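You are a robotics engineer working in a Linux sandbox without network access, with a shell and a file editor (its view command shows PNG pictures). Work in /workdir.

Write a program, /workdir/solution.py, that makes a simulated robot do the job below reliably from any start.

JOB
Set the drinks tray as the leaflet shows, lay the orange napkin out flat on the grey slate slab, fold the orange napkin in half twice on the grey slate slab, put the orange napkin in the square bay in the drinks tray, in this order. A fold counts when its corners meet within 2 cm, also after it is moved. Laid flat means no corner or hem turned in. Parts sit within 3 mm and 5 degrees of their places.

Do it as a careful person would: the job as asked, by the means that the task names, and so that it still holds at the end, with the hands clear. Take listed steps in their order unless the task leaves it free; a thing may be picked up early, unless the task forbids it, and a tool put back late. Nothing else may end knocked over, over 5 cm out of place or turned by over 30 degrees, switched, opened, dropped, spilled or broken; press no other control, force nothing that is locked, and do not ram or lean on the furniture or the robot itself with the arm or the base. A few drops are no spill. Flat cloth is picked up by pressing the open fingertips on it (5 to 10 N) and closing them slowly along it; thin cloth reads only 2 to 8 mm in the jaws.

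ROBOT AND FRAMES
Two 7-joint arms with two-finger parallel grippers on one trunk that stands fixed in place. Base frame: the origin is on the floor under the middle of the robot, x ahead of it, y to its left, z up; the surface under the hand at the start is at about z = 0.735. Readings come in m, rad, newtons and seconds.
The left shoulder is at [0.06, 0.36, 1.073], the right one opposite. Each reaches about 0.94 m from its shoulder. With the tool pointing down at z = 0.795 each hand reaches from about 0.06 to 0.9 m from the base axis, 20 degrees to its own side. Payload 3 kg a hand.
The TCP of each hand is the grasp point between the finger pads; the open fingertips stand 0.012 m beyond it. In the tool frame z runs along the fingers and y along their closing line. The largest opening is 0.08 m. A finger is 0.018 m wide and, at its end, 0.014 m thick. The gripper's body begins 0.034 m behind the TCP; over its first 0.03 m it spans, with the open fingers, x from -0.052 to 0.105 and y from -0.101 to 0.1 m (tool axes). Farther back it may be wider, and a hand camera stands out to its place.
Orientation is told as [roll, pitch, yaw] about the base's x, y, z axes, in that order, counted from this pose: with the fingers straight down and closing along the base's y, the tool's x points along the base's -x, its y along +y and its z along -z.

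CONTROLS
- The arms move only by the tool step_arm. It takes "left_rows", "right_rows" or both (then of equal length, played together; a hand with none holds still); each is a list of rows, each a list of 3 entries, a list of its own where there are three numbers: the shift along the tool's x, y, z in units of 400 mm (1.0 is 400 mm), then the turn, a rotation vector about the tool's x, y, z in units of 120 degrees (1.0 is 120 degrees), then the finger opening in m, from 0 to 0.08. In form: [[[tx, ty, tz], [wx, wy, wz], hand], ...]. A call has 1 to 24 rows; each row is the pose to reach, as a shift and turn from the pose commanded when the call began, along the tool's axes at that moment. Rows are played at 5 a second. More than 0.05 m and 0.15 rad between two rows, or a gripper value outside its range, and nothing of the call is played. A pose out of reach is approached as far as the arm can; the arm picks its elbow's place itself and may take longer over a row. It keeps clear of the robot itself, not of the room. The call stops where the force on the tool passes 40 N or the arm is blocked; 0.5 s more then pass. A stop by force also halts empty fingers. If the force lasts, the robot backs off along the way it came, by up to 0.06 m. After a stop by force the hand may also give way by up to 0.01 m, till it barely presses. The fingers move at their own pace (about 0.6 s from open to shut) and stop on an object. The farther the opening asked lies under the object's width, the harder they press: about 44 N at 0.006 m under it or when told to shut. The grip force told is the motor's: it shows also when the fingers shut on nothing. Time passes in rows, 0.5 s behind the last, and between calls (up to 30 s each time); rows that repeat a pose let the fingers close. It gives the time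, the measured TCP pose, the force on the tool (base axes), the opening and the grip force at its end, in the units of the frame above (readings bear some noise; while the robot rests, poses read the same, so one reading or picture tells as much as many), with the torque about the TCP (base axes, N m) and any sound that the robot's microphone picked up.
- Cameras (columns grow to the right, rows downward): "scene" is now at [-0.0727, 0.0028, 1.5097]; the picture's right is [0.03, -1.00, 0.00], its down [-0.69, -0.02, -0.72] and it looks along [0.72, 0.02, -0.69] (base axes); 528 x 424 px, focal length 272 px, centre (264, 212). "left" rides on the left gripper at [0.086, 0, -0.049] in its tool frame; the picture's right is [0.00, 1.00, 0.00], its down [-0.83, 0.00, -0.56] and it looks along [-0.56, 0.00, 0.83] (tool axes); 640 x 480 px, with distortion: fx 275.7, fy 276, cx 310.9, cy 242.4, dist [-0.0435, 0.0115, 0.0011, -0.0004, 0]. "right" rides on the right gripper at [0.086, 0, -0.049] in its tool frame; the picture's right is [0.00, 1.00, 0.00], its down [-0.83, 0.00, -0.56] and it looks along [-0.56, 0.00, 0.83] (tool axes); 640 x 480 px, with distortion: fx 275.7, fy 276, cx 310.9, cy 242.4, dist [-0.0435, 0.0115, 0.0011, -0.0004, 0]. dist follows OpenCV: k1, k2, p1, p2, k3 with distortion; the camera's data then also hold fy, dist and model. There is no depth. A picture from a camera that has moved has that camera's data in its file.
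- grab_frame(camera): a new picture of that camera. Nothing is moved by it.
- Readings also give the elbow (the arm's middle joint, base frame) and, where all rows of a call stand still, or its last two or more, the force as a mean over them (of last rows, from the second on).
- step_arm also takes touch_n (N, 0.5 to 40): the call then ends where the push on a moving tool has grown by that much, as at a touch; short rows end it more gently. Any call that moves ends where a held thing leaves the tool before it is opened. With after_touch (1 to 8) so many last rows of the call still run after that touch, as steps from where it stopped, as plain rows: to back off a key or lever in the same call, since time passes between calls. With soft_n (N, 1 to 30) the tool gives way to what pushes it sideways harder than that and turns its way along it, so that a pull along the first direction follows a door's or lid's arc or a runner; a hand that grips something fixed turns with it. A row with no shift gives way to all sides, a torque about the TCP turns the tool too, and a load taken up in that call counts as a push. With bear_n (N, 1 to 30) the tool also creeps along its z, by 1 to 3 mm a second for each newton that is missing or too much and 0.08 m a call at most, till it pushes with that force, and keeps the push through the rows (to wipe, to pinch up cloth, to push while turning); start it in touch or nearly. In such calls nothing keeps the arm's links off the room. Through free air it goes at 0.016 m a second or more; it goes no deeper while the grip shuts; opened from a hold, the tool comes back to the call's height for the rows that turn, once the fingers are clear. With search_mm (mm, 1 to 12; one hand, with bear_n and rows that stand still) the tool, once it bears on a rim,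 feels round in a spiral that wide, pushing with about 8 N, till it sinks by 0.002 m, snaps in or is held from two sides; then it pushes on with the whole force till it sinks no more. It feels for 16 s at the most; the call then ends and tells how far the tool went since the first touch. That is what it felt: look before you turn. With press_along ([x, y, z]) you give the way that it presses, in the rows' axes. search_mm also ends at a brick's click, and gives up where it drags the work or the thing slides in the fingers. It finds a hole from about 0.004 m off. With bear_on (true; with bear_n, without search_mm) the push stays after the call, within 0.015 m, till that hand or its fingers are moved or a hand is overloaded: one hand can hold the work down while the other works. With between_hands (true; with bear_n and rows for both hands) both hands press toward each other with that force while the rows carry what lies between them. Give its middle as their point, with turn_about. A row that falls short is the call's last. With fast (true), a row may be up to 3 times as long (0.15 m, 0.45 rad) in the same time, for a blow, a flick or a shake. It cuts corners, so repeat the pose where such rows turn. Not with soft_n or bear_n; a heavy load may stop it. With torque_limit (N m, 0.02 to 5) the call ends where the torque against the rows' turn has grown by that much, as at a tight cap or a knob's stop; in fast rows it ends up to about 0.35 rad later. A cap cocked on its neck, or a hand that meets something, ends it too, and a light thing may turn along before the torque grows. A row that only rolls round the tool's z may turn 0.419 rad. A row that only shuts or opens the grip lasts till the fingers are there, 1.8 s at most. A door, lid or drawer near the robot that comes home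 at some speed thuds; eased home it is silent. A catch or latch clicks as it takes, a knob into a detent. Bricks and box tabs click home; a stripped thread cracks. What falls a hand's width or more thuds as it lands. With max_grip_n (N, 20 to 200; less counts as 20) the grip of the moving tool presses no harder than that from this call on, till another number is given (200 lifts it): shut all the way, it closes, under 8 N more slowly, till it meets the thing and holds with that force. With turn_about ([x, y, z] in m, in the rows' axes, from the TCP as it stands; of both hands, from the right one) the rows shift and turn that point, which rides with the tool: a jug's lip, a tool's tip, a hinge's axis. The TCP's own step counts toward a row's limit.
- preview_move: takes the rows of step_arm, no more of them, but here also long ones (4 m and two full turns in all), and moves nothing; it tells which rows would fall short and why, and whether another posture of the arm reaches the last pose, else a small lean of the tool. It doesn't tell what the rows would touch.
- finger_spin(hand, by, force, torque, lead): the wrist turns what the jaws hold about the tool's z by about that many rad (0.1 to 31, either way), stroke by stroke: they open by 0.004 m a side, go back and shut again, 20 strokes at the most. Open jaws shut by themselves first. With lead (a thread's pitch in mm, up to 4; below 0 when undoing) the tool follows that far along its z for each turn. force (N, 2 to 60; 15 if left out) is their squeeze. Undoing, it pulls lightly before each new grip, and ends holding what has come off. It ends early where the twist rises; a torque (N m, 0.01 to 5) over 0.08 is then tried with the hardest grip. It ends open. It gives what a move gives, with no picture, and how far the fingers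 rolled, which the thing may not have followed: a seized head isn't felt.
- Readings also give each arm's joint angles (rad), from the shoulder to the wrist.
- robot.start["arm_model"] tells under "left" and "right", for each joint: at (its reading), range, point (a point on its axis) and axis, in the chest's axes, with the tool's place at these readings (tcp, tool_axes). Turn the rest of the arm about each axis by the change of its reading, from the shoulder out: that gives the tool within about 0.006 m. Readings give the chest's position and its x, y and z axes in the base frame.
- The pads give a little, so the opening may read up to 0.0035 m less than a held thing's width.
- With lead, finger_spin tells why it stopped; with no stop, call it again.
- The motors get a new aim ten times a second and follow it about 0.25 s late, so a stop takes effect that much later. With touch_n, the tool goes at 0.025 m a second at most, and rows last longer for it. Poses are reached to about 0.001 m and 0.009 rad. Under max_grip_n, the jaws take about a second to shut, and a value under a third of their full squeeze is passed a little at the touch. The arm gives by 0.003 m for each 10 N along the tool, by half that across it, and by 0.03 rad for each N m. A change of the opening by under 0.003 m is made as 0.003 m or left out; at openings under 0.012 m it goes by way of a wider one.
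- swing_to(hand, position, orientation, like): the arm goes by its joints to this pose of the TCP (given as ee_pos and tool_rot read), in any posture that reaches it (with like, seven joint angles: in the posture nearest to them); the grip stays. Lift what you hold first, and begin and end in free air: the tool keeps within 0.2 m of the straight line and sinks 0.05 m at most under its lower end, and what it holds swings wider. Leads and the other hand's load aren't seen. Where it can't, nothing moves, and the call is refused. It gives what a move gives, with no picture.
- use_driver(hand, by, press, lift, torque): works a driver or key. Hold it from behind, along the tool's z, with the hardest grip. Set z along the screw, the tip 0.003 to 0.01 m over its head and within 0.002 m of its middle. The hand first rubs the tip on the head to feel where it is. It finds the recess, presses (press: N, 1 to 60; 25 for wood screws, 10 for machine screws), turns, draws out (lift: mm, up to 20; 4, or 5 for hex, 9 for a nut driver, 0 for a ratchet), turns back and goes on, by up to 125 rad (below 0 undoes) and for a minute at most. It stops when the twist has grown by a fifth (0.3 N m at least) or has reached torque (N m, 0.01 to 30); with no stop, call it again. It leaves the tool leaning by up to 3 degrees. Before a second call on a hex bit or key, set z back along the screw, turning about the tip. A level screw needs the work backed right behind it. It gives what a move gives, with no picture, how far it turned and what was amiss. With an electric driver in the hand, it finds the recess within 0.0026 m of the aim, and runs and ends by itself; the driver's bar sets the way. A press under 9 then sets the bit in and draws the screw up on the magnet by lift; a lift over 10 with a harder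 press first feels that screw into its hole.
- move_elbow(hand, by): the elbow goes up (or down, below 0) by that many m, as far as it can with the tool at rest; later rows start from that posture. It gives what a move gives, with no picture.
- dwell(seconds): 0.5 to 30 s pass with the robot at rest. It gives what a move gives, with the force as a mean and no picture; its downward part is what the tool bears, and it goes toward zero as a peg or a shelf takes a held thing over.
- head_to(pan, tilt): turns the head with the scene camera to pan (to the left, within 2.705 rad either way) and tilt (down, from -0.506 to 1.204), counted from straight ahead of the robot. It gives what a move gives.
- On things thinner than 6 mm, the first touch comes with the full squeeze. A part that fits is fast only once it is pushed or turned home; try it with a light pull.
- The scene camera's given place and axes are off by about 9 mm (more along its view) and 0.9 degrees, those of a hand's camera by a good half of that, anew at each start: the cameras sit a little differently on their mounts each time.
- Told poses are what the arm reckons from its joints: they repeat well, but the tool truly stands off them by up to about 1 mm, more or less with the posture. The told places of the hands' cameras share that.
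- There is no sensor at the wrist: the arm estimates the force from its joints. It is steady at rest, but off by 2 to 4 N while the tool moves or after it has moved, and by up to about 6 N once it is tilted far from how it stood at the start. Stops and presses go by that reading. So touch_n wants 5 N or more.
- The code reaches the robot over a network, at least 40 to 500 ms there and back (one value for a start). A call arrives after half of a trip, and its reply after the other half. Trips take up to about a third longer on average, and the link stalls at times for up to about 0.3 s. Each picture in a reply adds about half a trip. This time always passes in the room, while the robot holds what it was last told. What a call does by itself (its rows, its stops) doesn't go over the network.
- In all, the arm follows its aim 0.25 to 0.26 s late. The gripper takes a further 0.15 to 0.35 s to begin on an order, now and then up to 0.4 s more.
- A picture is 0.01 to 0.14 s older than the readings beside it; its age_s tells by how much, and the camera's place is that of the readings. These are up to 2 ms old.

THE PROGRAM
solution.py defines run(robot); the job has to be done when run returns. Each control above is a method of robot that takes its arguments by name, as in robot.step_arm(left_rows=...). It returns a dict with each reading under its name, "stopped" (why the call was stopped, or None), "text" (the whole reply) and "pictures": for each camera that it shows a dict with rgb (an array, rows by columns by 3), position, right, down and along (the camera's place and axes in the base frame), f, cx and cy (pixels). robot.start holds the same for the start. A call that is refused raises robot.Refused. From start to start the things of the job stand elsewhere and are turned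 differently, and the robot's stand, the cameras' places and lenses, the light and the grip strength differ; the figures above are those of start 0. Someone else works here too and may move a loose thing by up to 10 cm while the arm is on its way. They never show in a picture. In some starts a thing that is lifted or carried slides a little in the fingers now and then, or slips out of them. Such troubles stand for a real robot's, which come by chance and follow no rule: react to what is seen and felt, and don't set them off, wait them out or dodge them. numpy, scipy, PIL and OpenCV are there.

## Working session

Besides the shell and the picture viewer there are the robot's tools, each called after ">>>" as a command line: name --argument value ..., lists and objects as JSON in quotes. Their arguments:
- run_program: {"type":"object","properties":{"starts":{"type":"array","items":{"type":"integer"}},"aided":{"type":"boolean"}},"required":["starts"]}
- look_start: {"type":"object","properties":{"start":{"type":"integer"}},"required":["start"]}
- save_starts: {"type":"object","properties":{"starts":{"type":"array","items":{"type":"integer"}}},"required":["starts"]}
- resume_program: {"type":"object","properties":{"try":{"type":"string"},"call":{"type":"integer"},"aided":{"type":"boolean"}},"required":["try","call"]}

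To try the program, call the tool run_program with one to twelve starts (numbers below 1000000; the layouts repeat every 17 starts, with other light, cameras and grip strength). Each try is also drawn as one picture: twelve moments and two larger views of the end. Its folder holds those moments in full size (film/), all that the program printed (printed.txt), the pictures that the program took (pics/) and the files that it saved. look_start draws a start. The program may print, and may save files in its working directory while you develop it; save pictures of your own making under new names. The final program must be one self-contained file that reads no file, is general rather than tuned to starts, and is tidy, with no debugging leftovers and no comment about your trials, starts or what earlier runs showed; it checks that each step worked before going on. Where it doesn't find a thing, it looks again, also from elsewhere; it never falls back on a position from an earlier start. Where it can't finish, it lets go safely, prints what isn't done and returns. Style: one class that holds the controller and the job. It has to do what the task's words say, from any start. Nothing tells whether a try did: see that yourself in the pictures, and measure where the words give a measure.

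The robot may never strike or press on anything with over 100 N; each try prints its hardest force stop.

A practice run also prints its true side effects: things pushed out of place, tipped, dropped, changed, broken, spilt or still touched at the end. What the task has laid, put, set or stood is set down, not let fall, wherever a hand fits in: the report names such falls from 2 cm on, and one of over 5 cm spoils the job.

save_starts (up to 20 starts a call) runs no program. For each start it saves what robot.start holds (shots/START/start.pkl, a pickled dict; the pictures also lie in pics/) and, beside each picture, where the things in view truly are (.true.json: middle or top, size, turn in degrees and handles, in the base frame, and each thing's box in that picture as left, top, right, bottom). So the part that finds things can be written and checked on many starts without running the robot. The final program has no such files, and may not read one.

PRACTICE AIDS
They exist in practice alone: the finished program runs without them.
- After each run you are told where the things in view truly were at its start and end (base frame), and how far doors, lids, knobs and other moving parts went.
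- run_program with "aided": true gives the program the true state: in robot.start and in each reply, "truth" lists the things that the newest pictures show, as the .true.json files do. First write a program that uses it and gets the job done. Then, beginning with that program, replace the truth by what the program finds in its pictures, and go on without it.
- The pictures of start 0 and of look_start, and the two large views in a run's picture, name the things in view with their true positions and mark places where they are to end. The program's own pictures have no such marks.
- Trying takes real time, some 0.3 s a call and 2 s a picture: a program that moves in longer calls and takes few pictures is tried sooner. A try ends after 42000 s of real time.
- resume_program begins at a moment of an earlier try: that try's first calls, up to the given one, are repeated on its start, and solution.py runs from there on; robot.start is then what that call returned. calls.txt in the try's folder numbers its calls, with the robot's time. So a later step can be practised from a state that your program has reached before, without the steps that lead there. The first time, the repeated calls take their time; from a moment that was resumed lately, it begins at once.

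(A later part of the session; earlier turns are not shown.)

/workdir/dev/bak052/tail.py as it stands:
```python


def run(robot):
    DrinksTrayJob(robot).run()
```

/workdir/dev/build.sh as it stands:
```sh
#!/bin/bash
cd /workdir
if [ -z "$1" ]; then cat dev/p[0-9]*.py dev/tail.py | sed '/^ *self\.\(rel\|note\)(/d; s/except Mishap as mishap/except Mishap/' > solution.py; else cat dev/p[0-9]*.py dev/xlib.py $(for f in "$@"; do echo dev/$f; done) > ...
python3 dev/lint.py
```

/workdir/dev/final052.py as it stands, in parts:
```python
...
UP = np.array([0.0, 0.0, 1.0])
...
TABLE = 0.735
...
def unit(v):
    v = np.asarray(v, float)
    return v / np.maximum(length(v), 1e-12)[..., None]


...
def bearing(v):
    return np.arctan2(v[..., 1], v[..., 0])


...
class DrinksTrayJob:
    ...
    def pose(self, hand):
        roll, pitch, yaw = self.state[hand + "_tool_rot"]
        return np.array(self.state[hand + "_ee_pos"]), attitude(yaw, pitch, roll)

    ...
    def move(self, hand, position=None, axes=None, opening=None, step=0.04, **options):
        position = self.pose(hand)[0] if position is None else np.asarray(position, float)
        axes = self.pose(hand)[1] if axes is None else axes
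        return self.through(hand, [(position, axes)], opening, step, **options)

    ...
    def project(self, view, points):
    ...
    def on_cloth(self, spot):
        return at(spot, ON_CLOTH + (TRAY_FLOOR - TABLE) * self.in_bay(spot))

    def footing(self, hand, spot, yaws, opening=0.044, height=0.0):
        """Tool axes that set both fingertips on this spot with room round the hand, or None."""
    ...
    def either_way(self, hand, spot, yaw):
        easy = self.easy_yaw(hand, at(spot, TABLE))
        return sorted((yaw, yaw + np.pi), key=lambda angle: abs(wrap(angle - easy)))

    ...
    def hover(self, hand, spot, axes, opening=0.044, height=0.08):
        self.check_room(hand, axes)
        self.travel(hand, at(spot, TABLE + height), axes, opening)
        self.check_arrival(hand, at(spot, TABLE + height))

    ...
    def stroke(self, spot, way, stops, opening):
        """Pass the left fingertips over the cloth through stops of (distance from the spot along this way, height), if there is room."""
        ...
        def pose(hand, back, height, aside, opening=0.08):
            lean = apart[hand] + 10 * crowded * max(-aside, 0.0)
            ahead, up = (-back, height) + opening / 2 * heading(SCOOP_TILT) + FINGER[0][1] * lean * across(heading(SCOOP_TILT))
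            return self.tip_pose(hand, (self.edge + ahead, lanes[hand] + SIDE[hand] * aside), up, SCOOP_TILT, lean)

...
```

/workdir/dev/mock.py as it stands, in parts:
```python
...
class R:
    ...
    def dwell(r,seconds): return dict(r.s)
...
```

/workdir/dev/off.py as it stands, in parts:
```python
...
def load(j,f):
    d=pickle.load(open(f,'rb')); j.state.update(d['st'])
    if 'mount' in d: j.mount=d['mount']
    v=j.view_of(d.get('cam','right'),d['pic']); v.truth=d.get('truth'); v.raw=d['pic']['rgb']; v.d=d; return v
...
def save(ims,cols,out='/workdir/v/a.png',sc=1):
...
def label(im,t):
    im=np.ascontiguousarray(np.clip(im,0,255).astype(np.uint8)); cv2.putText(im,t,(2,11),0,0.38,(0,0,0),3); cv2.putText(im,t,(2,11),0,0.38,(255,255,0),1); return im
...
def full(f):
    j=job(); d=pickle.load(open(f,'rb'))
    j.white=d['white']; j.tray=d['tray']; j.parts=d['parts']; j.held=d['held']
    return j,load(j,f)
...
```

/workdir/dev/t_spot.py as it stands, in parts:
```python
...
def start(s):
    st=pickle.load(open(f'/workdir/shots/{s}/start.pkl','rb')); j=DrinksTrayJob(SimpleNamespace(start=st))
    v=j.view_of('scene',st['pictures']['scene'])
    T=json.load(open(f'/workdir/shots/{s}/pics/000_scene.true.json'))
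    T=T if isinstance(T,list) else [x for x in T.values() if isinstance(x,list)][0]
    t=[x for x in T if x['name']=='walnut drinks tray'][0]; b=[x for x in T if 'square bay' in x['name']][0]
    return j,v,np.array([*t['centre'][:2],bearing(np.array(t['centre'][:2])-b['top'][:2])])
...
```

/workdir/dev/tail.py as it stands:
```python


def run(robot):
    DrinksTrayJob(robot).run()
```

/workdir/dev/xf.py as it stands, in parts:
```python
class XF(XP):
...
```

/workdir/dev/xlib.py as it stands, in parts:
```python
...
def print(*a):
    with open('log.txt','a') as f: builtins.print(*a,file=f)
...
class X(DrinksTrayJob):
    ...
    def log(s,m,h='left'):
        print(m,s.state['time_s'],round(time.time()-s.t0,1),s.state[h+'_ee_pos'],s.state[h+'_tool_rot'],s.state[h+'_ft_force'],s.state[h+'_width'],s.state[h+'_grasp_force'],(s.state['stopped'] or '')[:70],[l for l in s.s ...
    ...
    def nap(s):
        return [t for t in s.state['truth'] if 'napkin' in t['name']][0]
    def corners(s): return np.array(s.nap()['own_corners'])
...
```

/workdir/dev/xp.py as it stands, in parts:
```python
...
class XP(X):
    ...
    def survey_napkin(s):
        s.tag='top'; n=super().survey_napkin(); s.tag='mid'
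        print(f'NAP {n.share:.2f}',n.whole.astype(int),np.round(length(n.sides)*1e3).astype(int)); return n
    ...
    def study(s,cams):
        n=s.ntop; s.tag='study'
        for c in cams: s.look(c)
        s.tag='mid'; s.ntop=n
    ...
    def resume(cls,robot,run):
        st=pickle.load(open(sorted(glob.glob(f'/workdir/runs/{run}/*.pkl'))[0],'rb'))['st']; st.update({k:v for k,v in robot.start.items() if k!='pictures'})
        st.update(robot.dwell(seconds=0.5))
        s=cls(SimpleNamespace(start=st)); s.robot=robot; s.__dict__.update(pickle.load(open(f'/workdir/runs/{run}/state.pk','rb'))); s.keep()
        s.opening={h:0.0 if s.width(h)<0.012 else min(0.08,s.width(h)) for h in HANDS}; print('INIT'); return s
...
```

View /workdir/v/a.png

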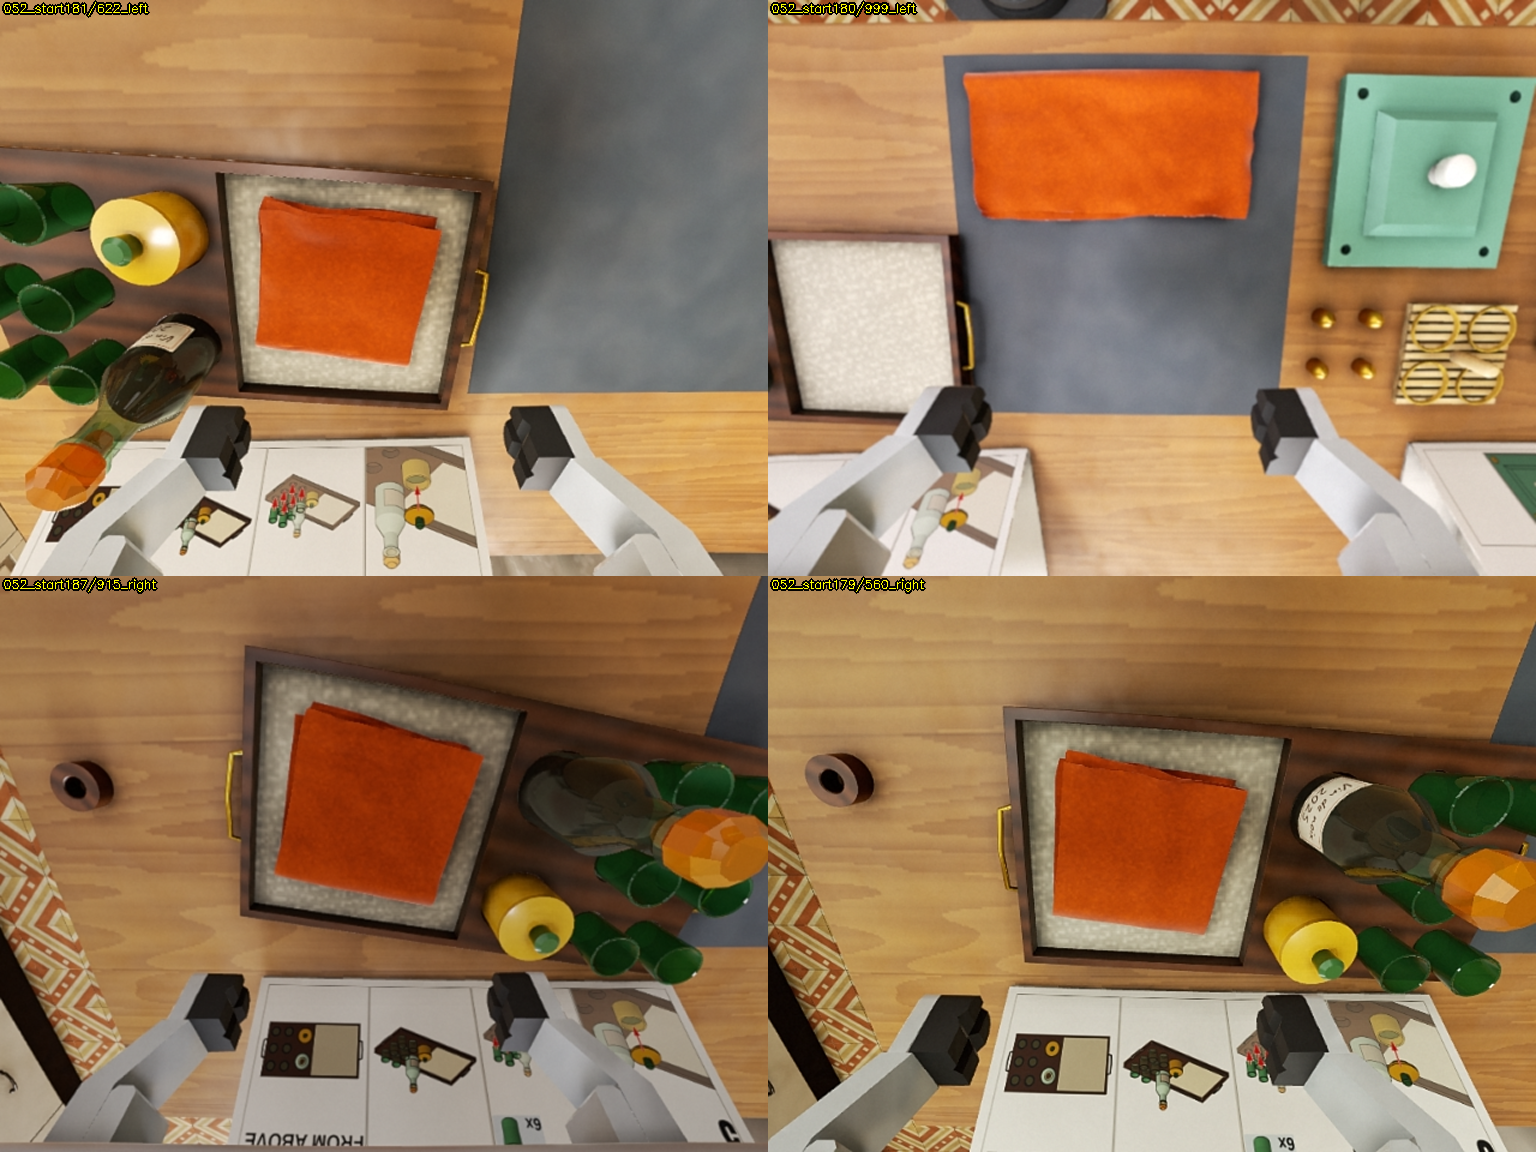

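```bash
cd /workdir; cat dev/lq.py; cat dev/xf.py | cut -c1-240; cat dev/x20.py | cut -c1-240; ls runs | sed 's/_start.*//' | uniq -c | tr '\n' ' '
```

```text
# one-line cloth log
import sys,re,subprocess,glob
for r in sorted(sum((glob.glob(f'/workdir/runs/{a}*') for a in sys.argv[1:]),[]),key=lambda r:(r.split('_')[0],int(r.split('start')[1]))):
    t=subprocess.run(['python3','/workdir/dev/lp.py',r.split('/')[-1]],capture_output=True,text=True).stdout
    t=re.sub(r'INIT \[.*?\] \[.*?\] ([\d]+)\.\d',r' t\1',t)
    def g(m):
        v=list(map(int,m.group(1).split())); return m.group(0) if len(v)!=6 else '' if v[0]>150 else f'<{v[0]},{v[1]}>' if v[2]>100 else f'<{v[5]}>'
    t=re.sub(r'\[([\d ]+)\]',g,t); t=re.sub(r'\n(\d+):0\.',r'|\1:.',t); t=t.replace('DRAW','D').replace('LAY_','').replace('TURN','T').replace(' 1111','').replace('0.','.').replace('OUT t ','t').replace('OUT c ','c')
    print(re.sub(' +',' ',t.strip().replace('== ','').replace('_start','/').replace('\n','|')).replace(' |','|'))
class XF(XP):
    def rel(s,m,cams=None):
        s.study(sorted(s.pinching)[:1] if cams is None else cams); C=s.corners()
        for h in sorted(s.pinching):
            p,a=s.pose(h); R=(C-p-0.012*a[:,2])@a*[1,SIDE[h],-1]*1e3
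            print('REL',m,h,round(s.width(h)*1e3,1),[r.round().astype(int).tolist() for r in R if length(r)<70])
    def pairs(s,m):
        C=s.corners(); print('C',m,np.round((C-[0,0,TABLE])*1e3).astype(int).tolist(),'top',round((s.nap()['top_z']-TABLE)*1e3),'open',s.nap()['lies_open'],'gaps',np.sort(np.round(length(C[:,None]-C[None])[np.triu_indices(4,1)]*1e3).astype(
    def survey_napkin(s):
        n=super().survey_napkin()
        if s.steps_done>1: s.pairs(s.n)
        return n
    def see_round(s,*a):
        s.tag='bay'; n=super().see_round(*a)
        if n: print(f'NAP {n.share:.2f}',n.whole.astype(int),np.round(length(n.sides)*1e3).astype(int)); s.pairs('bay')
        return n
def traced(name):
    def f(s,*a,**k):
        print('DO',name,s.n,s.state['time_s']); return getattr(XP,name)(s,*a,**k)
    setattr(XF,name,f)
for name in 'open_out take_near_corners lay_out draw_hem fold stow turn_napkin'.split(): traced(name)
def quiet(name):
    g=getattr(XF,name)
    def f(s,*a):
        try: g(s,*a)
        except (IndexError,KeyError,TypeError): print('no truth',a[0])
    setattr(XF,name,f)
quiet('rel'); quiet('pairs')
def swing_arm(s,h,p,a,q=None):
    r=XP.swing_arm(s,h,p,a,q); print('SWING',h,r,np.round(p,2),q is not None,np.round(s.state[h+'_joint angles'],2),np.round((s.pose(h)[0]-p)*1e3),s.state['stopped']); return r
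XF.swing_arm=swing_arm
def hanging_share(s):
    n=s.ntop; s.tag='hang'; r=XP.hanging_share(s); s.tag='mid'; s.ntop=n; print(f'H{r:.2f}'); return r
XF.hanging_share=hanging_share
def leave(s):
    n=XP.leave_to_right_hand(s); print(f'L{n.share:.2f}' if n else 'L-'); return n
XF.leave_to_right_hand=leave
traced('wipe_corners'); traced('turn_over_edge')
def outermost(s,n,m):
    c=XP.outermost(s,n,m); d=length(c.point-s.pose('left' if 'left' in s.pinching else 'right')[0][:2])
    try: e='~%d'%(1e3*length(s.corners()[:,:2]-c.point).min())
    except Exception: e=''
    print('OUT','t' if 'left' in s.pinching else 'c','%d'%(1e3*d)+e); return c
XF.outermost=outermost
class XT(XF):
    def survey_napkin(s):
        s.t1=getattr(s,'t1',s.state['time_s'])
        if s.state['time_s']-s.t1>2600: raise Unfinished('time')
        return super().survey_napkin()
    def find_bay(s,h):
        s.tag='findbay'; r=super().find_bay(h); s.tag='mid'; return r
@guarded
def run(robot):
    XT(robot).run(); print('END')
      1 002       1 003       1 004       4 005      12 006       3 007       6 008       4 009       4 010       3 011       5 012       1 013       1 014       1 015       1 016       5 017       5 018       5 019       8 020       1 021       1 022       1 023       1 024       1 025       1 026       1 027       1 028       1 029       1 030       1 031       1 032       1 033       1 034       8 035       1 036       8 037      12 038      12 039      12 040      12 041      12 043       1 044       1 045       1 046       1 047       1 048      12 049      12 050      12 051      12 052 
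```

```bash
cd /workdir; cat dev/xlib.py | cut -c1-260; cat dev/xp.py | cut -c1-260; cat dev/off.py | cut -c1-220
```

```text
import pickle, time, builtins
def print(*a):
    with open('log.txt','a') as f: builtins.print(*a,file=f)
np.set_printoptions(precision=4,suppress=True,linewidth=200)
class X(DrinksTrayJob):
    t0=time.time(); n=0
    def log(s,m,h='left'):
        print(m,s.state['time_s'],round(time.time()-s.t0,1),s.state[h+'_ee_pos'],s.state[h+'_tool_rot'],s.state[h+'_ft_force'],s.state[h+'_width'],s.state[h+'_grasp_force'],(s.state['stopped'] or '')[:70],[l for l in s.state['text'].split('\n') if 'reach' in l
    def snap(s,c,name=''):
        rep=s.robot.grab_frame(camera=c)
        s.n+=1
        pickle.dump(dict(mount=s.mount,white=s.white,tray=s.tray,parts=s.parts,held=s.held,pic=rep['pictures'][c],cam=c,truth=rep.get('truth'),st={k:v for k,v in s.state.items() if k not in('pictures',)}),open(f'{s.n:03d}{name}.pkl','wb'))
        if 'truth' in rep: s.state['truth']=rep['truth']
        return rep
    def nap(s):
        return [t for t in s.state['truth'] if 'napkin' in t['name']][0]
    def corners(s): return np.array(s.nap()['own_corners'])
    def yawto(s,h,p,yaw,pitch=0,opening=None,step=0.04):
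        p0,R=s.pose(h); e=Rotation.from_matrix(R@FINGERS_DOWN).as_euler('xyz')
        mid=lambda q: bearing(q-s.shoulder[h])-SIDE[h]*0.785
        p=np.array(p,float)
        y0=mid(p0)+wrap(e[2]-mid(p0)); y1=mid(p)+wrap(yaw-mid(p))
        return s.through(h,[(p0+(p-p0)*k,attitude(y0+(y1-y0)*k,e[1]+(pitch-e[1])*k,e[0]*(1-k))) for k in (1/3,2/3,1)],opening,step)
    def xpinch(s,h,xy,yaw,pitch=0,w=0.04,force=7,z0=0.765):
        s.yawto(h,at(xy,0.82),yaw,pitch,w); s.move(h,at(xy,z0))
        s.move(h,at(xy,0.735),step=0.005,touch_n=6); s.log('touch',h)
        s.fingers(h,[w,w]+list(np.arange(w-0.005,0.004,-0.005))+[0,0],bear_n=force)
        s.fingers(h,[0]); s.log('pinch',h)
    def play(s,paths,**o):
        r=super().play(paths,**o); s.left_to_go={h:np.round((s.pose(h)[0]-p[-1][0])*1e3,1) for h,p in paths.items()}
        if r or 'search_mm' in o or 'reach' in s.state['text'] or 'other arm' in s.state['text'] or 'sound' in s.state['text']:
            for h in paths: s.log(f'  !{h} {s.left_to_go[h]}',h)
        return r
    tag=''
    def look(s,c):
        return s.view_of(c,s.snap(c,s.tag)['pictures'][c])
    NAMES={'decanter':'decanter','stopper':'glass stopper','pot':'olive pot','lid':'pot lid','glass':'liqueur glass','ring':'stopper ring'}
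    def err(s,p):
        T=[t for t in s.state.get('truth') or [] if t['name'].endswith(s.NAMES[p.kind])]
        if not T: return None
        c=p.foot+p.axis*PROFILES[p.kind][-1,1]/2
        return np.round(min((c-t['centre'] for t in T),key=length)*1e3,1)
    def survey(s):
        s.tag='sv'; super().survey(); print('SURVEY',s.state['time_s'],s.tray,' '.join(f"{p.kind[:3]}({p.foot[0]:.2f},{p.foot[1]:.2f}){getattr(p,'vote',0)*getattr(p,'quality',0):.2f}" for p in s.parts))
    def plan_step(s,c,g):
        p=super().plan_step(c,g); print('PLAN',g.kind,p.hand,f'cost {p.cost:.1f}',np.round(np.degrees([p.pitch,p.take,p.put])),p.part.foot,p.goal.foot,'' if p.goal is g else f'RELAY {p.goal.axis}',s.state['time_s']); return p
    def take(s,p):
        s.tag='t'+p.part.kind; r=super().take(p); s.log(f' take {r}',p.hand); return r
    def put(s,p):
        s.tag='p'+p.part.kind; r=super().put(p); s.log(f' put {r} {s.err(p.goal)}',p.hand); return r
    def fit_part(s,views,part,*a,**k):
        r=super().fit_part(views,part,*a,**k)
        if s.tag!='sv': print('   fit',s.n,r.kind,np.round((r.foot-part.foot)*1e3,1),np.round(np.degrees(r.axis-part.axis),1),f'q {r.quality:.2f} err',s.err(r))
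        return r
    def fit_tray(s,*a,**k):
        t=s.tray; r=super().fit_tray(*a,**k); print('   tray',s.n,np.round((s.tray-t)*1e3,1),np.round(r,2)); return r
    def fit_tumbled(s,v,k,c):
        t=time.time(); r=super().fit_tumbled(v,k,c); T=[t for t in s.state.get('truth') or [] if t['name'].endswith(s.NAMES[k])]
        T=min(T,key=lambda t:length(t['centre']-c),default={})
        print('TUMBLED',s.n,k,c,r.axis,f'q {r.quality:.2f} v {r.vote:.2f}',s.err(r),'tilt',round(np.degrees(np.arccos(r.axis[2]))),T.get('tilt'),round(time.time()-t)); return r
    def sits_well(s,v,p):
        r=super().sits_well(v,p)
        if (len(v)<3 and (not r or len(v)==2)) or (len(v)>2 and r!=any(q.kind==p.kind and q.seat==p.seat for q in s.parts) and p.kind!='pot'): print('SITS',s.n,p.kind,r,s.err(p))
        return r
    def check_held(s,v,*a):
        h=s.held[v.camera]; super().check_held(v,*a)
        if s.held[v.camera] is not h: print('SLID',s.n,h.kind,(s.held[v.camera].foot-h.foot)*1e3,s.err(s.carried(v.camera)))
import glob,traceback
class XP(X):
    def look(s,c):
        v=super().look(c)
        if s.slab is not None: s.ntop=s.n; s.tell(s.tag)
        return v
    def tell(s,tag):
        try:
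            n=s.nap(); C=s.corners()
            print('SHOT',s.n,tag,s.state['time_s'],'open',n['lies_open'],'top',n['top_z'],np.round((C-[0,0,TABLE])*1e3).astype(int).tolist(),'sides',np.round(length(C-np.roll(C,1,0))*1e3))
        except Exception as e: print('SHOT',s.n,tag,'no truth')
    def mark(s,a,b):
        f=glob.glob(f'{s.ntop:03d}*.pkl')[0]; d=pickle.load(open(f,'rb')); d.setdefault('marks',[]).append((a,b)); pickle.dump(d,open(f,'wb'))
    def survey_napkin(s):
        s.tag='top'; n=super().survey_napkin(); s.tag='mid'
        print(f'NAP {n.share:.2f}',n.whole.astype(int),np.round(length(n.sides)*1e3).astype(int)); return n
    def pinch(s,h,spot,axes,*a):
        if axes is not None: d=axes[:2,1]*s.opening[h]/2; s.mark(spot-d,spot+d)
        try: super().pinch(h,spot,axes,*a)
        finally: s.log('pinch',h)
    def drag(s,a,b,*k): s.mark(a,b); super().drag(a,b,*k)
    def hang(s,*a):
        r=super().hang(*a); print(f'SPAN {r:.3f}'); return r
    ROUNDS=24; ntop=0
    def study(s,cams):
        n=s.ntop; s.tag='study'
        for c in cams: s.look(c)
        s.tag='mid'; s.ntop=n
    def corner_below(s,*a):
        s.tag='low'
        try: return super().corner_below(*a)
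        finally: s.tag='mid'
    def gaps(s,m):
        C=s.corners(); D=length(C[:,None]-C[None]); print('GAPS',m,np.sort(np.round(D[np.triu_indices(4,1)]*1e3).astype(int)))
    def note(s,m):
        if isinstance(m,Exception): print('MISHAP',m,[f.name for f in traceback.extract_tb(m.__traceback__)][1:],s.state['time_s'])
        else: print('NOTE',*m)
    def find_slab(s):
        super().find_slab(); print('INIT',s.slab.ravel(),s.stage,s.state['time_s']); s.keep()
    def prepare(s):
        try: s.set_tray()
        except Unfinished as e: print('TRAY',e); raise
        s.tag='start'; s.find_slab(s.view_from_above(np.array([0.69,s.tray[1]+0.37])))
        print('INIT',s.slab.ravel(),s.stage,s.state['time_s']); s.keep()
    KEEP=('mount','white','tray','parts','leaflet','heap','slab','stage','lanes')
    def keep(s): pickle.dump({k:getattr(s,k) for k in s.KEEP},open('state.pk','wb'))
    @classmethod
    def resume(cls,robot,run):
        st=pickle.load(open(sorted(glob.glob(f'/workdir/runs/{run}/*.pkl'))[0],'rb'))['st']; st.update({k:v for k,v in robot.start.items() if k!='pictures'})
        st.update(robot.dwell(seconds=0.5))
        s=cls(SimpleNamespace(start=st)); s.robot=robot; s.__dict__.update(pickle.load(open(f'/workdir/runs/{run}/state.pk','rb'))); s.keep()
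        s.opening={h:0.0 if s.width(h)<0.012 else min(0.08,s.width(h)) for h in HANDS}; print('INIT'); return s
def guarded(f):
    def run(robot):
        try: f(robot)
        except Exception: print('CRASH',traceback.format_exc()[-700:])
    return run
import glob,pickle,sys,os
src=''.join(open(f).read() for f in sorted(glob.glob('/workdir/dev/p[0-9]*.py')))
open('/tmp/sol_off.py','w').write(src)
exec(compile(src,'/tmp/sol_off.py','exec'),globals())
np.set_printoptions(precision=4,suppress=True,linewidth=200)
SURVEY=[0,1,19,3,5,6,24,9,10,28,12,13]
def job():
    return DrinksTrayJob(SimpleNamespace(start=pickle.load(open('/workdir/shots/0/start.pkl','rb'))))
def load(j,f):
    d=pickle.load(open(f,'rb')); j.state.update(d['st'])
    if 'mount' in d: j.mount=d['mount']
    v=j.view_of(d.get('cam','right'),d['pic']); v.truth=d.get('truth'); v.raw=d['pic']['rgb']; v.d=d; return v
def truth(vs,name):
    o={}
    for v in vs:
        for t in v.truth:
            if t['name'].endswith(name): o[str(t)]=t
    return list(o.values())
def save(ims,cols,out='/workdir/v/a.png',sc=1):
    ims=[np.clip(i,0,255).astype(np.uint8) for i in ims]
    ims=[np.dstack([i]*3) if i.ndim==2 else i for i in ims]
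    H=max(i.shape[0] for i in ims);W=max(i.shape[1] for i in ims)
    ims=[cv2.copyMakeBorder(i,0,H-i.shape[0]+1,0,W-i.shape[1]+1,0) for i in ims]
    while len(ims)%cols: ims.append(ims[0]*0)
    im=np.vstack([np.hstack(ims[i:i+cols]) for i in range(0,len(ims),cols)])[:,:,::-1]
    if sc!=1: im=cv2.resize(im,None,fx=sc,fy=sc,interpolation=cv2.INTER_AREA if sc<1 else cv2.INTER_CUBIC)
    cv2.imwrite(out,im)
def label(im,t):
    im=np.ascontiguousarray(np.clip(im,0,255).astype(np.uint8)); cv2.putText(im,t,(2,11),0,0.38,(0,0,0),3); cv2.putText(im,t,(2,11),0,0.38,(255,255,0),1); return im
NAMES={'decanter':'decanter','stopper':'glass stopper','pot':'olive pot','lid':'pot lid','glass':'liqueur glass','ring':'stopper ring'}
def trueparts(j,vs):
    return [j.part(k,[*t['centre'][:2],t['foot_top_z'][0]]) for k,n in NAMES.items() for t in truth(vs,n)]
def survey(s):
    cal=pickle.load(open('/workdir/dev/cal.pkl','rb'))
    j=job(); j.mount=cal[s][0]; j.tray=cal[s][1]['right']
    vs=[load(j,f) for f in sorted(glob.glob(f'/workdir/runs/006_start{s}/*.pkl'))]
    j.balance_colours(vs[:5]); j.balance_colours(vs[5:8])
    return j,vs
def full(f):
    j=job(); d=pickle.load(open(f,'rb'))
    j.white=d['white']; j.tray=d['tray']; j.parts=d['parts']; j.held=d['held']
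    return j,load(j,f)
def dots(im,P,c,sc=1):
    for q in P: cv2.circle(im,tuple(np.round(np.clip((q+0.5)*sc-0.5,-9999,9999)).astype(int).tolist()),1 if sc>1.5 else 0,c,-1)
def overlay(j,v,parts=None,sc=1):
    im=cv2.resize(v.raw,None,fx=sc,fy=sc,interpolation=cv2.INTER_CUBIC)
    for p in (j.parts+([j.carried(v.camera)] if j.held.get(v.camera) else []) if parts is None else parts):
        try: dots(im,j.outline(v,p)[1],(255,0,255),sc)
        except Exception as e: pass
    P=j.tray_edges(v,False)[0]; dots(im,j.project(v,at(j.on_tray(P),P[:,2])),(0,255,255),sc)
    return im
def G(p): return sorted(glob.glob('/workdir/runs/'+p))
```

```bash
cd /workdir; cat > dev/t_stand.py <<'E'
import sys,re,glob,numpy as np,ast
for r in sorted(sum((glob.glob(f'/workdir/runs/{a}*') for a in sys.argv[1:]),[]),key=lambda r:(r.split('_')[0],int(r.split('start')[1]))):
    L=open(r+'/log.txt').read().split('\n'); out=[]
    for l in L:
        if l.startswith('DO '):
            n=l.split()[1]
            if n in('fold','stow'): out.append('|'+n[0].upper())
        if l.startswith('C '):
            m=re.match(r'C (\S+) (\[\[.*?\]\])',l); C=np.array(ast.literal_eval(m.group(2)),float); op=float(re.search(r'open ([\d.]+)',l).group(1))
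            D=np.linalg.norm(C[:,None]-C[None],axis=-1)
            if C[:,2].min()<-3 or op>0.7: continue
            if op<0.36: g=D.max(); z=np.ptp(C[:,2])
            else: g=min(max(D[0,1],D[2,3]),max(D[0,3],D[1,2])); z=np.ptp(C[:,2])
            out.append(f"{'B' if m.group(1)=='bay' else ''}{g:.0f}/{z:.0f}")
    s=' '.join(out); print(r.split('/')[-1].replace('_start','/'),s[-120:])
E
python3 dev/t_stand.py 041 049 050
```

```text
041/118 |F 9/13 8/13 9/13 |F 13/8 |F 14/12 14/12 14/12 |F 15/12 6/4 |S 5/4 B7/4
041/119 |F 10/1 9/1 9/1 |F 10/5 |F 10/8 10/8 10/8 |F 16/14 |S 15/13 15/13 B16/13
041/120 |F 11/7 11/7 11/7 |F 11/8 14/5 |F 10/8 10/7 11/7 |F 13/11 |S 12/10 B12/11
041/121 |F 54/14 |F 24/17 |F
041/122 
041/123 |F 15/15 15/15 16/15 |F 19/13
041/124 |F 15/16 15/16 15/16 |F 17/10 |F 25/14 25/13 24/13 |F 15/11 |S 16/10 15/10 B13/7
041/125 
041/126 |F 9/3 9/3 9/3 |F 10/7 |F 24/16 25/16 24/16 |F 27/15 27/15 25/15 32/12 |F 21/20 20/19 21/20 |F
041/127 |F 10/9 10/9 10/9 |F 10/7 |F 10/10 10/10 10/10 |F 11/9 |S 13/8 B15/10
041/128 |F 22/11 23/11 22/11 |F 22/13 36/8 |F 18/17 17/17 18/18 |F 16/11 |S 16/11 16/11 B18/12
041/129 |F 7/4 7/3 7/3 |F 17/10
049/142 
049/143 |F 10/6 10/6 10/6 |F 20/12 |S 20/12 21/14 B18/11
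049/144 |F 12/11 12/11 12/11 |F 10/9 |S 10/9 11/10 B9/8
049/145 |F 21/14 |F 7/9 8/9 8/9 |F 7/13 10/9 |S 10/9 10/8 B9/6
049/146 |F 10/9 9/8 9/8 |F 14/3 |S 13/4 12/3 12/4 B12/4
049/147 |F 21/17 21/17 21/17 |F 20/14 |S 21/14 B27/23
049/148 |F 8/6 8/5 |F 13/4 |S 14/4 B12/4
049/149 
049/150 
049/151 |F 5/13 5/14 5/13 |F 7/3 |S 7/2 8/3 B9/3
049/152 |F 8/1 6/1 7/1 |F 7/5 |S 6/4 B9/5
049/153 |F 20/13 19/13 18/13 |F 18/9 |S 19/9 19/9 B19/7
050/154 |F 10/5 9/6 9/6 |F 11/7 |S 10/7 B9/6
050/155 |F |F |F 13/12 12/11 |F 11/11 |S 11/11 B12/12
050/156 |F 8/7 8/6 8/6 |F 10/4 |S 11/4 B10/3
050/157 |F 9/9 9/9 9/9 |F 8/13 10/5 |S 9/4 10/7 B9/4
050/158 |F 11/12 13/11 12/11 |F 14/8 |S 14/9 14/9 B12/7
050/159 |F 32/5 |F |F 20/18 19/17 20/18 |F 19/17
050/160 |F 12/5 12/6 12/6 |F 13/8 |S 12/7 13/8 B12/5
050/161 |F 19/17 18/17 19/17 |F 16/12 |S 16/12 B12/10
050/162 |F |F |F 24/19 |F 18/11 18/13 17/12 |F 17/15 17/7 |S
050/163 |F 10/8 10/9 9/8 |F 12/7 |S 13/8 B11/6
050/164 |F 15/10 15/10 16/10 |F 25/9 |F |F 18/18 19/18 19/19 |F 11/11 |S 11/11 15/15 B11/11
050/165 |F 12/11 10/10 |F 16/11 |S 15/11 B14/10
```

```bash
cd /workdir; grep -n "^DO\|^C \|^INIT\|^REL\|MISHAP" runs/049_start147/log.txt | tail -32 | cut -c1-220; python3 -c "
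import pickle; print(pickle.load(open('runs/049_start147/state.pk','rb')).keys())" 2>&1 | tail -1; tail -3 runs/049_start147/calls.txt; cat dev/x13.py | cut -c1-200
```

```text
230:DO draw_hem 120 743.2
234:C 121 [[501, 166, -1], [498, 424, -23], [741, 433, 1], [760, 173, 1]] top 10 open 0.94 gaps [244 259 259 261 359 364]
242:REL shut left 2.4 [[20, -1, 2]]
243:REL shut right 1.8 [[11, 0, 18]]
246:REL apex left 2.1 [[20, -2, 1]]
247:REL apex right 1.8 [[11, 0, 18]]
249:REL down left 2.1 [[19, -1, 2], [15, 33, -8]]
250:REL down right 1.8 [[11, 0, 18], [15, 27, -6]]
255:C 126 [[673, 168, 3], [665, 432, 18], [677, 429, 1], [676, 167, 1]] top 18 open 0.51 gaps [  4  21 261 262 265 266]
257:DO turn_napkin 126 855.8
261:C 127 [[823, 378, 4], [559, 370, 18], [562, 382, 1], [825, 381, 1]] top 18 open 0.52 gaps [  5  21 261 263 264 267]
265:C 128 [[818, 296, 4], [557, 282, 18], [559, 294, 1], [820, 299, 1]] top 18 open 0.49 gaps [  5  21 259 261 262 264]
266:DO fold 128 895.8
267:DO draw_hem 128 895.8
271:C 129 [[750, 306, 4], [485, 282, 15], [495, 296, -14], [752, 308, 1]] top 16 open 0.51 gaps [  4  34 256 258 266 269]
278:REL shut left 2.7 [[7, 2, 30], [8, 0, 19]]
279:REL shut right 2.4 []
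282:REL apex left 2.4 [[7, 1, 29], [8, 0, 20]]
283:REL apex right 2.4 []
285:REL down left 2.4 [[18, 24, -4], [6, 1, 30], [8, 0, 20], [18, 27, -6]]
286:REL down right 2.4 []
291:C 134 [[665, 320, 2], [679, 308, 2], [664, 310, 15], [668, 320, 1]] top 20 open 0.27 gaps [ 3 16 16 18 18 20]
293:DO stow 134 1004.1
296:DO turn_napkin 135 1007.4
300:C 136 [[567, 249, 2], [555, 262, 2], [571, 258, 15], [564, 249, 1]] top 20 open 0.26 gaps [ 3 16 16 18 18 21]
301:DO draw_hem 136 1029.0
305:C 137 [[491, 246, -5], [481, 259, -13], [489, 255, 7], [492, 246, -13]] top 20 open 0.26 gaps [ 8 15 17 18 22 22]
310:REL shut left 4.8 [[-46, -9, 24], [-32, -8, 35], [-37, 6, 27], [-34, -22, 4]]
313:REL stow left 3.3 [[-47, -6, 24], [-33, -7, 34], [-37, 7, 26], [-29, -25, 6]]
316:REL stow left 3.3 [[-47, -4, 24], [-33, -6, 34], [-36, 8, 26], [-30, -25, 5]]
319:REL stow left 3.3 [[-46, -6, 24], [-33, -7, 35], [-37, 8, 26], [-32, -24, 6]]
325:C bay [[708, -34, 18], [704, -21, 26], [721, -29, 32], [707, -30, 9]] top 34 open 0.26 gaps [10 16 19 20 20 27]
dict_keys(['mount', 'white', 'tray', 'parts', 'leaflet', 'heap', 'slab', 'stage'])
521 1103.6 s step_arm
522 1103.7 s grab_frame
523 1109.1 s step_arm
@guarded
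def run(robot):
    s=XF.resume(robot,'019_start3')
    n=s.spread_napkin(); print('FLAT',s.state['time_s'])
    n=s.fold(n)
    n=s.fold(s.turn_napkin(n,np.pi/2,np.array([s.slab[0,0]+0.15,s.stage[1]-NAPKIN/4])))
    s.stow(s.turn_napkin(n,np.pi,np.array([s.slab[0,0]+0.09,s.stage[1]])))
```

```bash
cd /workdir; grep -n " 85[0-9]\.[0-9] s\| 100[0-9]\.[0-9] s" runs/049_start147/calls.txt; cat > dev/x21.py <<'E'
class XQ(XF):
    def tipinfo(s,m,hand='left'):
        s.study([hand]); C=s.corners(); print('Z',m,s.state['time_s'],np.round((C-[0,0,TABLE])*1e3).astype(int).tolist(),'top',round((s.nap()['top_z']-TABLE)*1e3))
    def vpress(s,hand,spot,yaw,wait,opening=0.004):
        axes=s.footing(hand,spot,s.either_way(hand,spot,yaw),opening)
        s.hover(hand,spot,axes,opening,0.07)
        s.move(hand,s.on_cloth(spot)+0.022*UP,axes,step=0.012)
        s.move(hand,s.on_cloth(spot)-0.0135*UP,axes,step=0.005,touch_n=6); s.log('press',hand); s.tipinfo('down',hand)
        if wait: s.state.update(s.robot.dwell(seconds=wait))
        s.move(hand,s.pose(hand)[0]+0.05*UP,step=0.015); s.tipinfo('up',hand)
        s.state.update(s.robot.dwell(seconds=2)); s.tipinfo('up+2',hand)
@guarded
def run(robot):
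    s=XQ.resume(robot,'049_start147'); s.lanes=np.array([s.slab[0,1],s.slab[1,1]]); s.steps_done=2
    n=s.survey_napkin()
    c=n.points[2]; out=unit(np.array([1.0,1.0]))
    s.vpress('left',c-0.022*out,bearing(out),0)
    s.vpress('left',c-0.022*out,bearing(out),5)
    s.vpress('left',c-0.04*out,bearing(out),0)
    s.stroke(c,out,((-0.07,0.016),(-0.06,0.006),(-0.015,0.005),*[(-0.008,0.003)]*3,(-0.005,0.04)),0.004); s.tipinfo('stroke')
    s.survey_napkin()
    print('END')
E
dev/build.sh xp.py xf.py x21.py
```

```text
420:420 852.1 s step_arm
421:421 855.8 s step_arm
422:422 855.8 s grab_frame
475:475 1000.5 s step_arm
476:476 1004.1 s step_arm
477:477 1004.2 s grab_frame
478:478 1007.4 s step_arm
479:479 1007.5 s grab_frame
UNUSED {'run'}
```

>>> resume_program --try "049_start147" --call 422 --aided true

```text
start 147: the program ran to its end; ended at 856 s after 0 calls; force stops 0; side effects: none; picture: runs/053_start147/film.png
truly, at the start (base frame, m): walnut drinks tray middle [0.787, -0.067, 0.746], turned -94.0 degrees; walnut wine decanter middle [0.807, -0.332, 0.799], turned -94.0 degrees; amber glass stopper middle [0.735, -0.323, 0.754], turned -86.0 degrees; green liqueur glass middle [0.598, 0.119, 0.762], turned -100.0 degrees; green liqueur glass middle [0.607, 0.017, 0.762], turned 115.0 degrees; green liqueur glass middle [0.534, 0.018, 0.762], turned 168.0 degrees; green liqueur glass middle [0.569, -0.131, 0.762], turned 104.0 degrees; green liqueur glass middle [0.534, -0.219, 0.762], turned -2.0 degrees; green liqueur glass middle [0.604, -0.21, 0.762], turned -153.0 degrees; yellow olive pot middle [0.67, -0.368, 0.759], turned -89.0 degrees; yellow pot lid middle [0.58, -0.338, 0.75], turned -36.0 degrees; orange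 napkin middle [0.685, 0.237, 0.75], its own corners [[0.693, 0.295, 0.736], [0.732, 0.222, 0.738], [0.739, 0.235, 0.761], [0.588, 0.304, 0.736]], 30% lying open; grey slate slab top [0.72, 0.313, 0.735], turned 0.0 degrees; square bay in the drinks tray top [0.793, 0.028, 0.743], turned -94.0 degrees; wooden stopper ring middle [0.735, -0.323, 0.743], turned -86.0 degrees
truly, at the end (base frame, m): walnut drinks tray middle [0.786, -0.067, 0.746], turned -94.0 degrees; walnut wine decanter middle [0.83, -0.106, 0.807], turned -70.0 degrees; amber glass stopper middle [0.83, -0.106, 0.875], turned 9.0 degrees; green liqueur glass middle [0.775, -0.229, 0.77], turned -145.0 degrees; green liqueur glass middle [0.716, -0.168, 0.77], turned 123.0 degrees; green liqueur glass middle [0.711, -0.224, 0.77], turned 131.0 degrees; green liqueur glass middle [0.78, -0.173, 0.77], turned 97.0 degrees; green liqueur glass middle [0.843, -0.178, 0.77], turned 8.0 degrees; green liqueur glass middle [0.838, -0.233, 0.77], turned -176.0 degrees; yellow olive pot middle [0.734, -0.099, 0.767], turned -97.0 degrees; yellow pot lid middle [0.734, -0.1, 0.799], turned -43.0 degrees; orange napkin middle [0.614, 0.3, 0.737], its own corners [[0.673, 0.168, 0.738], [0.665, 0.432, 0.753], [0.677, 0.429, 0.736], [0.676, 0.167, 0.736]], 51% lying open; grey slate slab top [0.72, 0.313, 0.735], turned 0.0 degrees; square bay in the drinks tray top [0.793, 0.028, 0.743], turned -94.0 degrees; brass acorn cap middle [0.785, 0.515, 0.747], turned -90.0 degrees; brass acorn cap middle [0.84, 0.515, 0.747], turned -90.0 degrees
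```

```bash
cd /workdir; cat runs/053_start147/log.txt | cut -c1-250; cat runs/053_start147/printed.txt
```

```text
CRASH Traceback (most recent call last):
  File "solution.py", line 2175, in run
    try: f(robot)
         ~^^^^^^^
  File "solution.py", line 2235, in run
    s=XQ.resume(robot,'049_start147'); s.lanes=np.array([s.slab[0,1],s.slab[1,1]]); s.steps_done=2
  File "solution.py", line 2169, in resume
    st=pickle.load(open(sorted(glob.glob(f'/workdir/runs/{run}/*.pkl'))[0],'rb'))['st']; st.update({k:v for k,v in robot.start.items() if k!='pictures'})
                        ~~~~~~~~~~~~~~~~~~~~~~~~~~~~~~~~~~~~~~~~~~~~~~~^^^
IndexError: list index out of range
```

```bash
cd /workdir; python3 - <<'E'
s=open('dev/xp.py').read()
a="st=pickle.load(open(sorted(glob.glob(f'/workdir/runs/{run}/*.pkl'))[0],'rb'))['st']; "
b="st=pickle.load(open(f'/workdir/shots/{int(run.split(\"start\")[1])%17}/start.pkl','rb')); st.pop('pictures'); "
assert a in s; open('dev/xp.py','w').write(s.replace(a,b))
import pickle
d=pickle.load(open('shots/11/start.pkl','rb')); print([k for k in d])
E
dev/build.sh xp.py xf.py x21.py
```

```text
['stopped', 'text', 'time_s', 'left_ee_pos', 'left_tool_rot', 'left_ft_force', 'left_wrist_torque', 'left_width', 'left_grasp_force', 'left_joint angles', 'left_elbow', 'right_ee_pos', 'right_tool_rot', 'right_ft_force', 'right_wrist_torque', 'right_width', 'right_grasp_force', 'right_joint angles', 'right_elbow', 'chest position', 'chest axes', 'head pan, tilt', 'pictures', 'arm_model']
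UNUSED {'run'}
```

>>> resume_program --try "049_start147" --call 422 --aided true

```text
start 147: the program ran to its end; ended at 908 s after 33 calls; force stops 0; side effects: none; picture: runs/054_start147/film.png
truly, at the start (base frame, m): walnut drinks tray middle [0.787, -0.067, 0.746], turned -94.0 degrees; walnut wine decanter middle [0.807, -0.332, 0.799], turned -94.0 degrees; amber glass stopper middle [0.735, -0.323, 0.754], turned -86.0 degrees; green liqueur glass middle [0.598, 0.119, 0.762], turned -100.0 degrees; green liqueur glass middle [0.607, 0.017, 0.762], turned 115.0 degrees; green liqueur glass middle [0.534, 0.018, 0.762], turned 168.0 degrees; green liqueur glass middle [0.569, -0.131, 0.762], turned 104.0 degrees; green liqueur glass middle [0.534, -0.219, 0.762], turned -2.0 degrees; green liqueur glass middle [0.604, -0.21, 0.762], turned -153.0 degrees; yellow olive pot middle [0.67, -0.368, 0.759], turned -89.0 degrees; yellow pot lid middle [0.58, -0.338, 0.75], turned -36.0 degrees; orange napkin middle [0.685, 0.237, 0.75], its own corners [[0.693, 0.295, 0.736], [0.732, 0.222, 0.738], [0.739, 0.235, 0.761], [0.588, 0.304, 0.736]], 30% lying open; grey slate slab top [0.72, 0.313, 0.735], turned 0.0 degrees; square bay in the drinks tray top [0.793, 0.028, 0.743], turned -94.0 degrees; wooden stopper ring middle [0.735, -0.323, 0.743], turned -86.0 degrees
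truly, at the end (base frame, m): walnut drinks tray middle [0.786, -0.067, 0.746], turned -94.0 degrees; walnut wine decanter middle [0.83, -0.106, 0.807], turned -70.0 degrees; amber glass stopper middle [0.83, -0.106, 0.875], turned 9.0 degrees; green liqueur glass middle [0.775, -0.229, 0.77], turned -145.0 degrees; green liqueur glass middle [0.716, -0.168, 0.77], turned 123.0 degrees; green liqueur glass middle [0.711, -0.224, 0.77], turned 131.0 degrees; green liqueur glass middle [0.78, -0.173, 0.77], turned 97.0 degrees; green liqueur glass middle [0.843, -0.178, 0.77], turned 8.0 degrees; green liqueur glass middle [0.838, -0.233, 0.77], turned -176.0 degrees; yellow olive pot middle [0.734, -0.099, 0.767], turned -97.0 degrees; yellow pot lid middle [0.734, -0.1, 0.799], turned -43.0 degrees; orange napkin middle [0.616, 0.301, 0.737], its own corners [[0.673, 0.168, 0.739], [0.681, 0.43, 0.747], [0.68, 0.431, 0.736], [0.676, 0.167, 0.736]], 50% lying open; grey slate slab top [0.72, 0.313, 0.735], turned 0.0 degrees; square bay in the drinks tray top [0.793, 0.028, 0.743], turned -94.0 degrees; brass acorn cap middle [0.785, 0.515, 0.747], turned -90.0 degrees; brass acorn cap middle [0.84, 0.515, 0.747], turned -90.0 degrees
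```

```bash
cd /workdir; grep -v "^SHOT\|^SWING" runs/054_start147/log.txt | cut -c1-200
```

```text
INIT
NAP 0.54 [1 1 1 1] [131 257 130 268]
C 1 [[673, 168, 3], [665, 432, 18], [677, 429, 1], [676, 167, 1]] top 18 open 0.51 gaps [  4  21 261 262 265 266]
  !left [ 0.3  0.5 14.9] 868.9 17.1 [0.6625, 0.4132, 0.7499] [0.003, -0.004, 0.787] [-1.0, -1.1, 1.5] 0.0039 0.1 stopped in row 7 (left hand): the force on the tool changed by as much []
press 868.9 17.1 [0.6625, 0.4132, 0.7499] [0.003, -0.004, 0.787] [-1.0, -1.1, 1.5] 0.0039 0.1 stopped in row 7 (left hand): the force on the tool changed by as much []
Z down 868.9 [[673, 168, 4], [670, 421, 2], [678, 429, 0], [676, 167, 1]] top 15
Z up 870.3 [[673, 168, 4], [675, 423, 10], [678, 429, 1], [676, 167, 1]] top 14
Z up+2 873.0 [[673, 168, 4], [675, 423, 10], [678, 429, 1], [676, 167, 1]] top 14
  !left [ 0.1  0.7 15. ] 877.6 33.7 [0.6623, 0.4134, 0.75] [-0.003, 0.002, 0.787] [-0.6, 0.6, 3.4] 0.0039 0.1 stopped in row 7 (left hand): the force on the tool changed by as much []
press 877.6 33.7 [0.6623, 0.4134, 0.75] [-0.003, 0.002, 0.787] [-0.6, 0.6, 3.4] 0.0039 0.1 stopped in row 7 (left hand): the force on the tool changed by as much []
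Z down 877.6 [[673, 168, 4], [672, 420, 2], [679, 429, 0], [676, 167, 1]] top 15
Z up 884.6 [[673, 168, 4], [676, 422, 9], [679, 429, 1], [676, 167, 1]] top 14
Z up+2 887.2 [[673, 168, 4], [676, 422, 9], [679, 429, 1], [676, 167, 1]] top 14
  !left [ 0.5 -0.2 14.6] 891.9 68.6 [0.6499, 0.3998, 0.7496] [-0.003, -0.004, 0.782] [-1.7, 0.1, 2.5] 0.0039 0.1 stopped in row 7 (left hand): the force on the tool changed by as much []
press 891.9 68.6 [0.6499, 0.3998, 0.7496] [-0.003, -0.004, 0.782] [-1.7, 0.1, 2.5] 0.0039 0.1 stopped in row 7 (left hand): the force on the tool changed by as much []
Z down 891.9 [[673, 168, 4], [660, 409, 13], [679, 429, 1], [676, 167, 1]] top 13
Z up 893.4 [[673, 168, 4], [668, 417, 19], [679, 429, 1], [676, 167, 1]] top 19
Z up+2 896.0 [[673, 168, 4], [668, 417, 19], [679, 429, 1], [676, 167, 1]] top 19
Z stroke 902.4 [[673, 168, 4], [681, 430, 12], [680, 431, 1], [676, 167, 1]] top 15
NAP 0.54 [1 1 1 1] [131 263 130 267]
C 12 [[673, 168, 4], [681, 430, 12], [680, 431, 1], [676, 167, 1]] top 15 open 0.5 gaps [  4  11 262 263 263 264]
END
```

```bash
cd /workdir; ls runs/054_start147/*.pkl | xargs -n1 basename | tr '\n' ' '; cat > /tmp/c.py <<'E'
exec(open('/workdir/dev/off.py').read())
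ims=[]
for f in sys.argv[1:]:
    j,v=full(f); n=[t for t in v.truth if 'napkin' in t['name']][0]; C=np.array(n['own_corners'])
    k=int(os.environ.get('K',1)); c=j.project(v,C[k][None])[0]; R=int(os.environ.get('R',110))
    im=cv2.getRectSubPix(v.raw,(2*R,2*R),tuple(map(float,np.clip(c,[R,R],[640-R,480-R])))); im=cv2.resize(im,(400,400),interpolation=cv2.INTER_CUBIC)
    ims.append(label(im,f.split('/')[-1]))
save(ims,4)
E
python3 /tmp/c.py runs/054_start147/{001top,003study,004study,007study,008study,010study,011study,012top}.pkl
```

```text
001top.pkl 002study.pkl 003study.pkl 004study.pkl 005study.pkl 006study.pkl 007study.pkl 008study.pkl 009study.pkl 010study.pkl 011study.pkl 012top.pkl 
```

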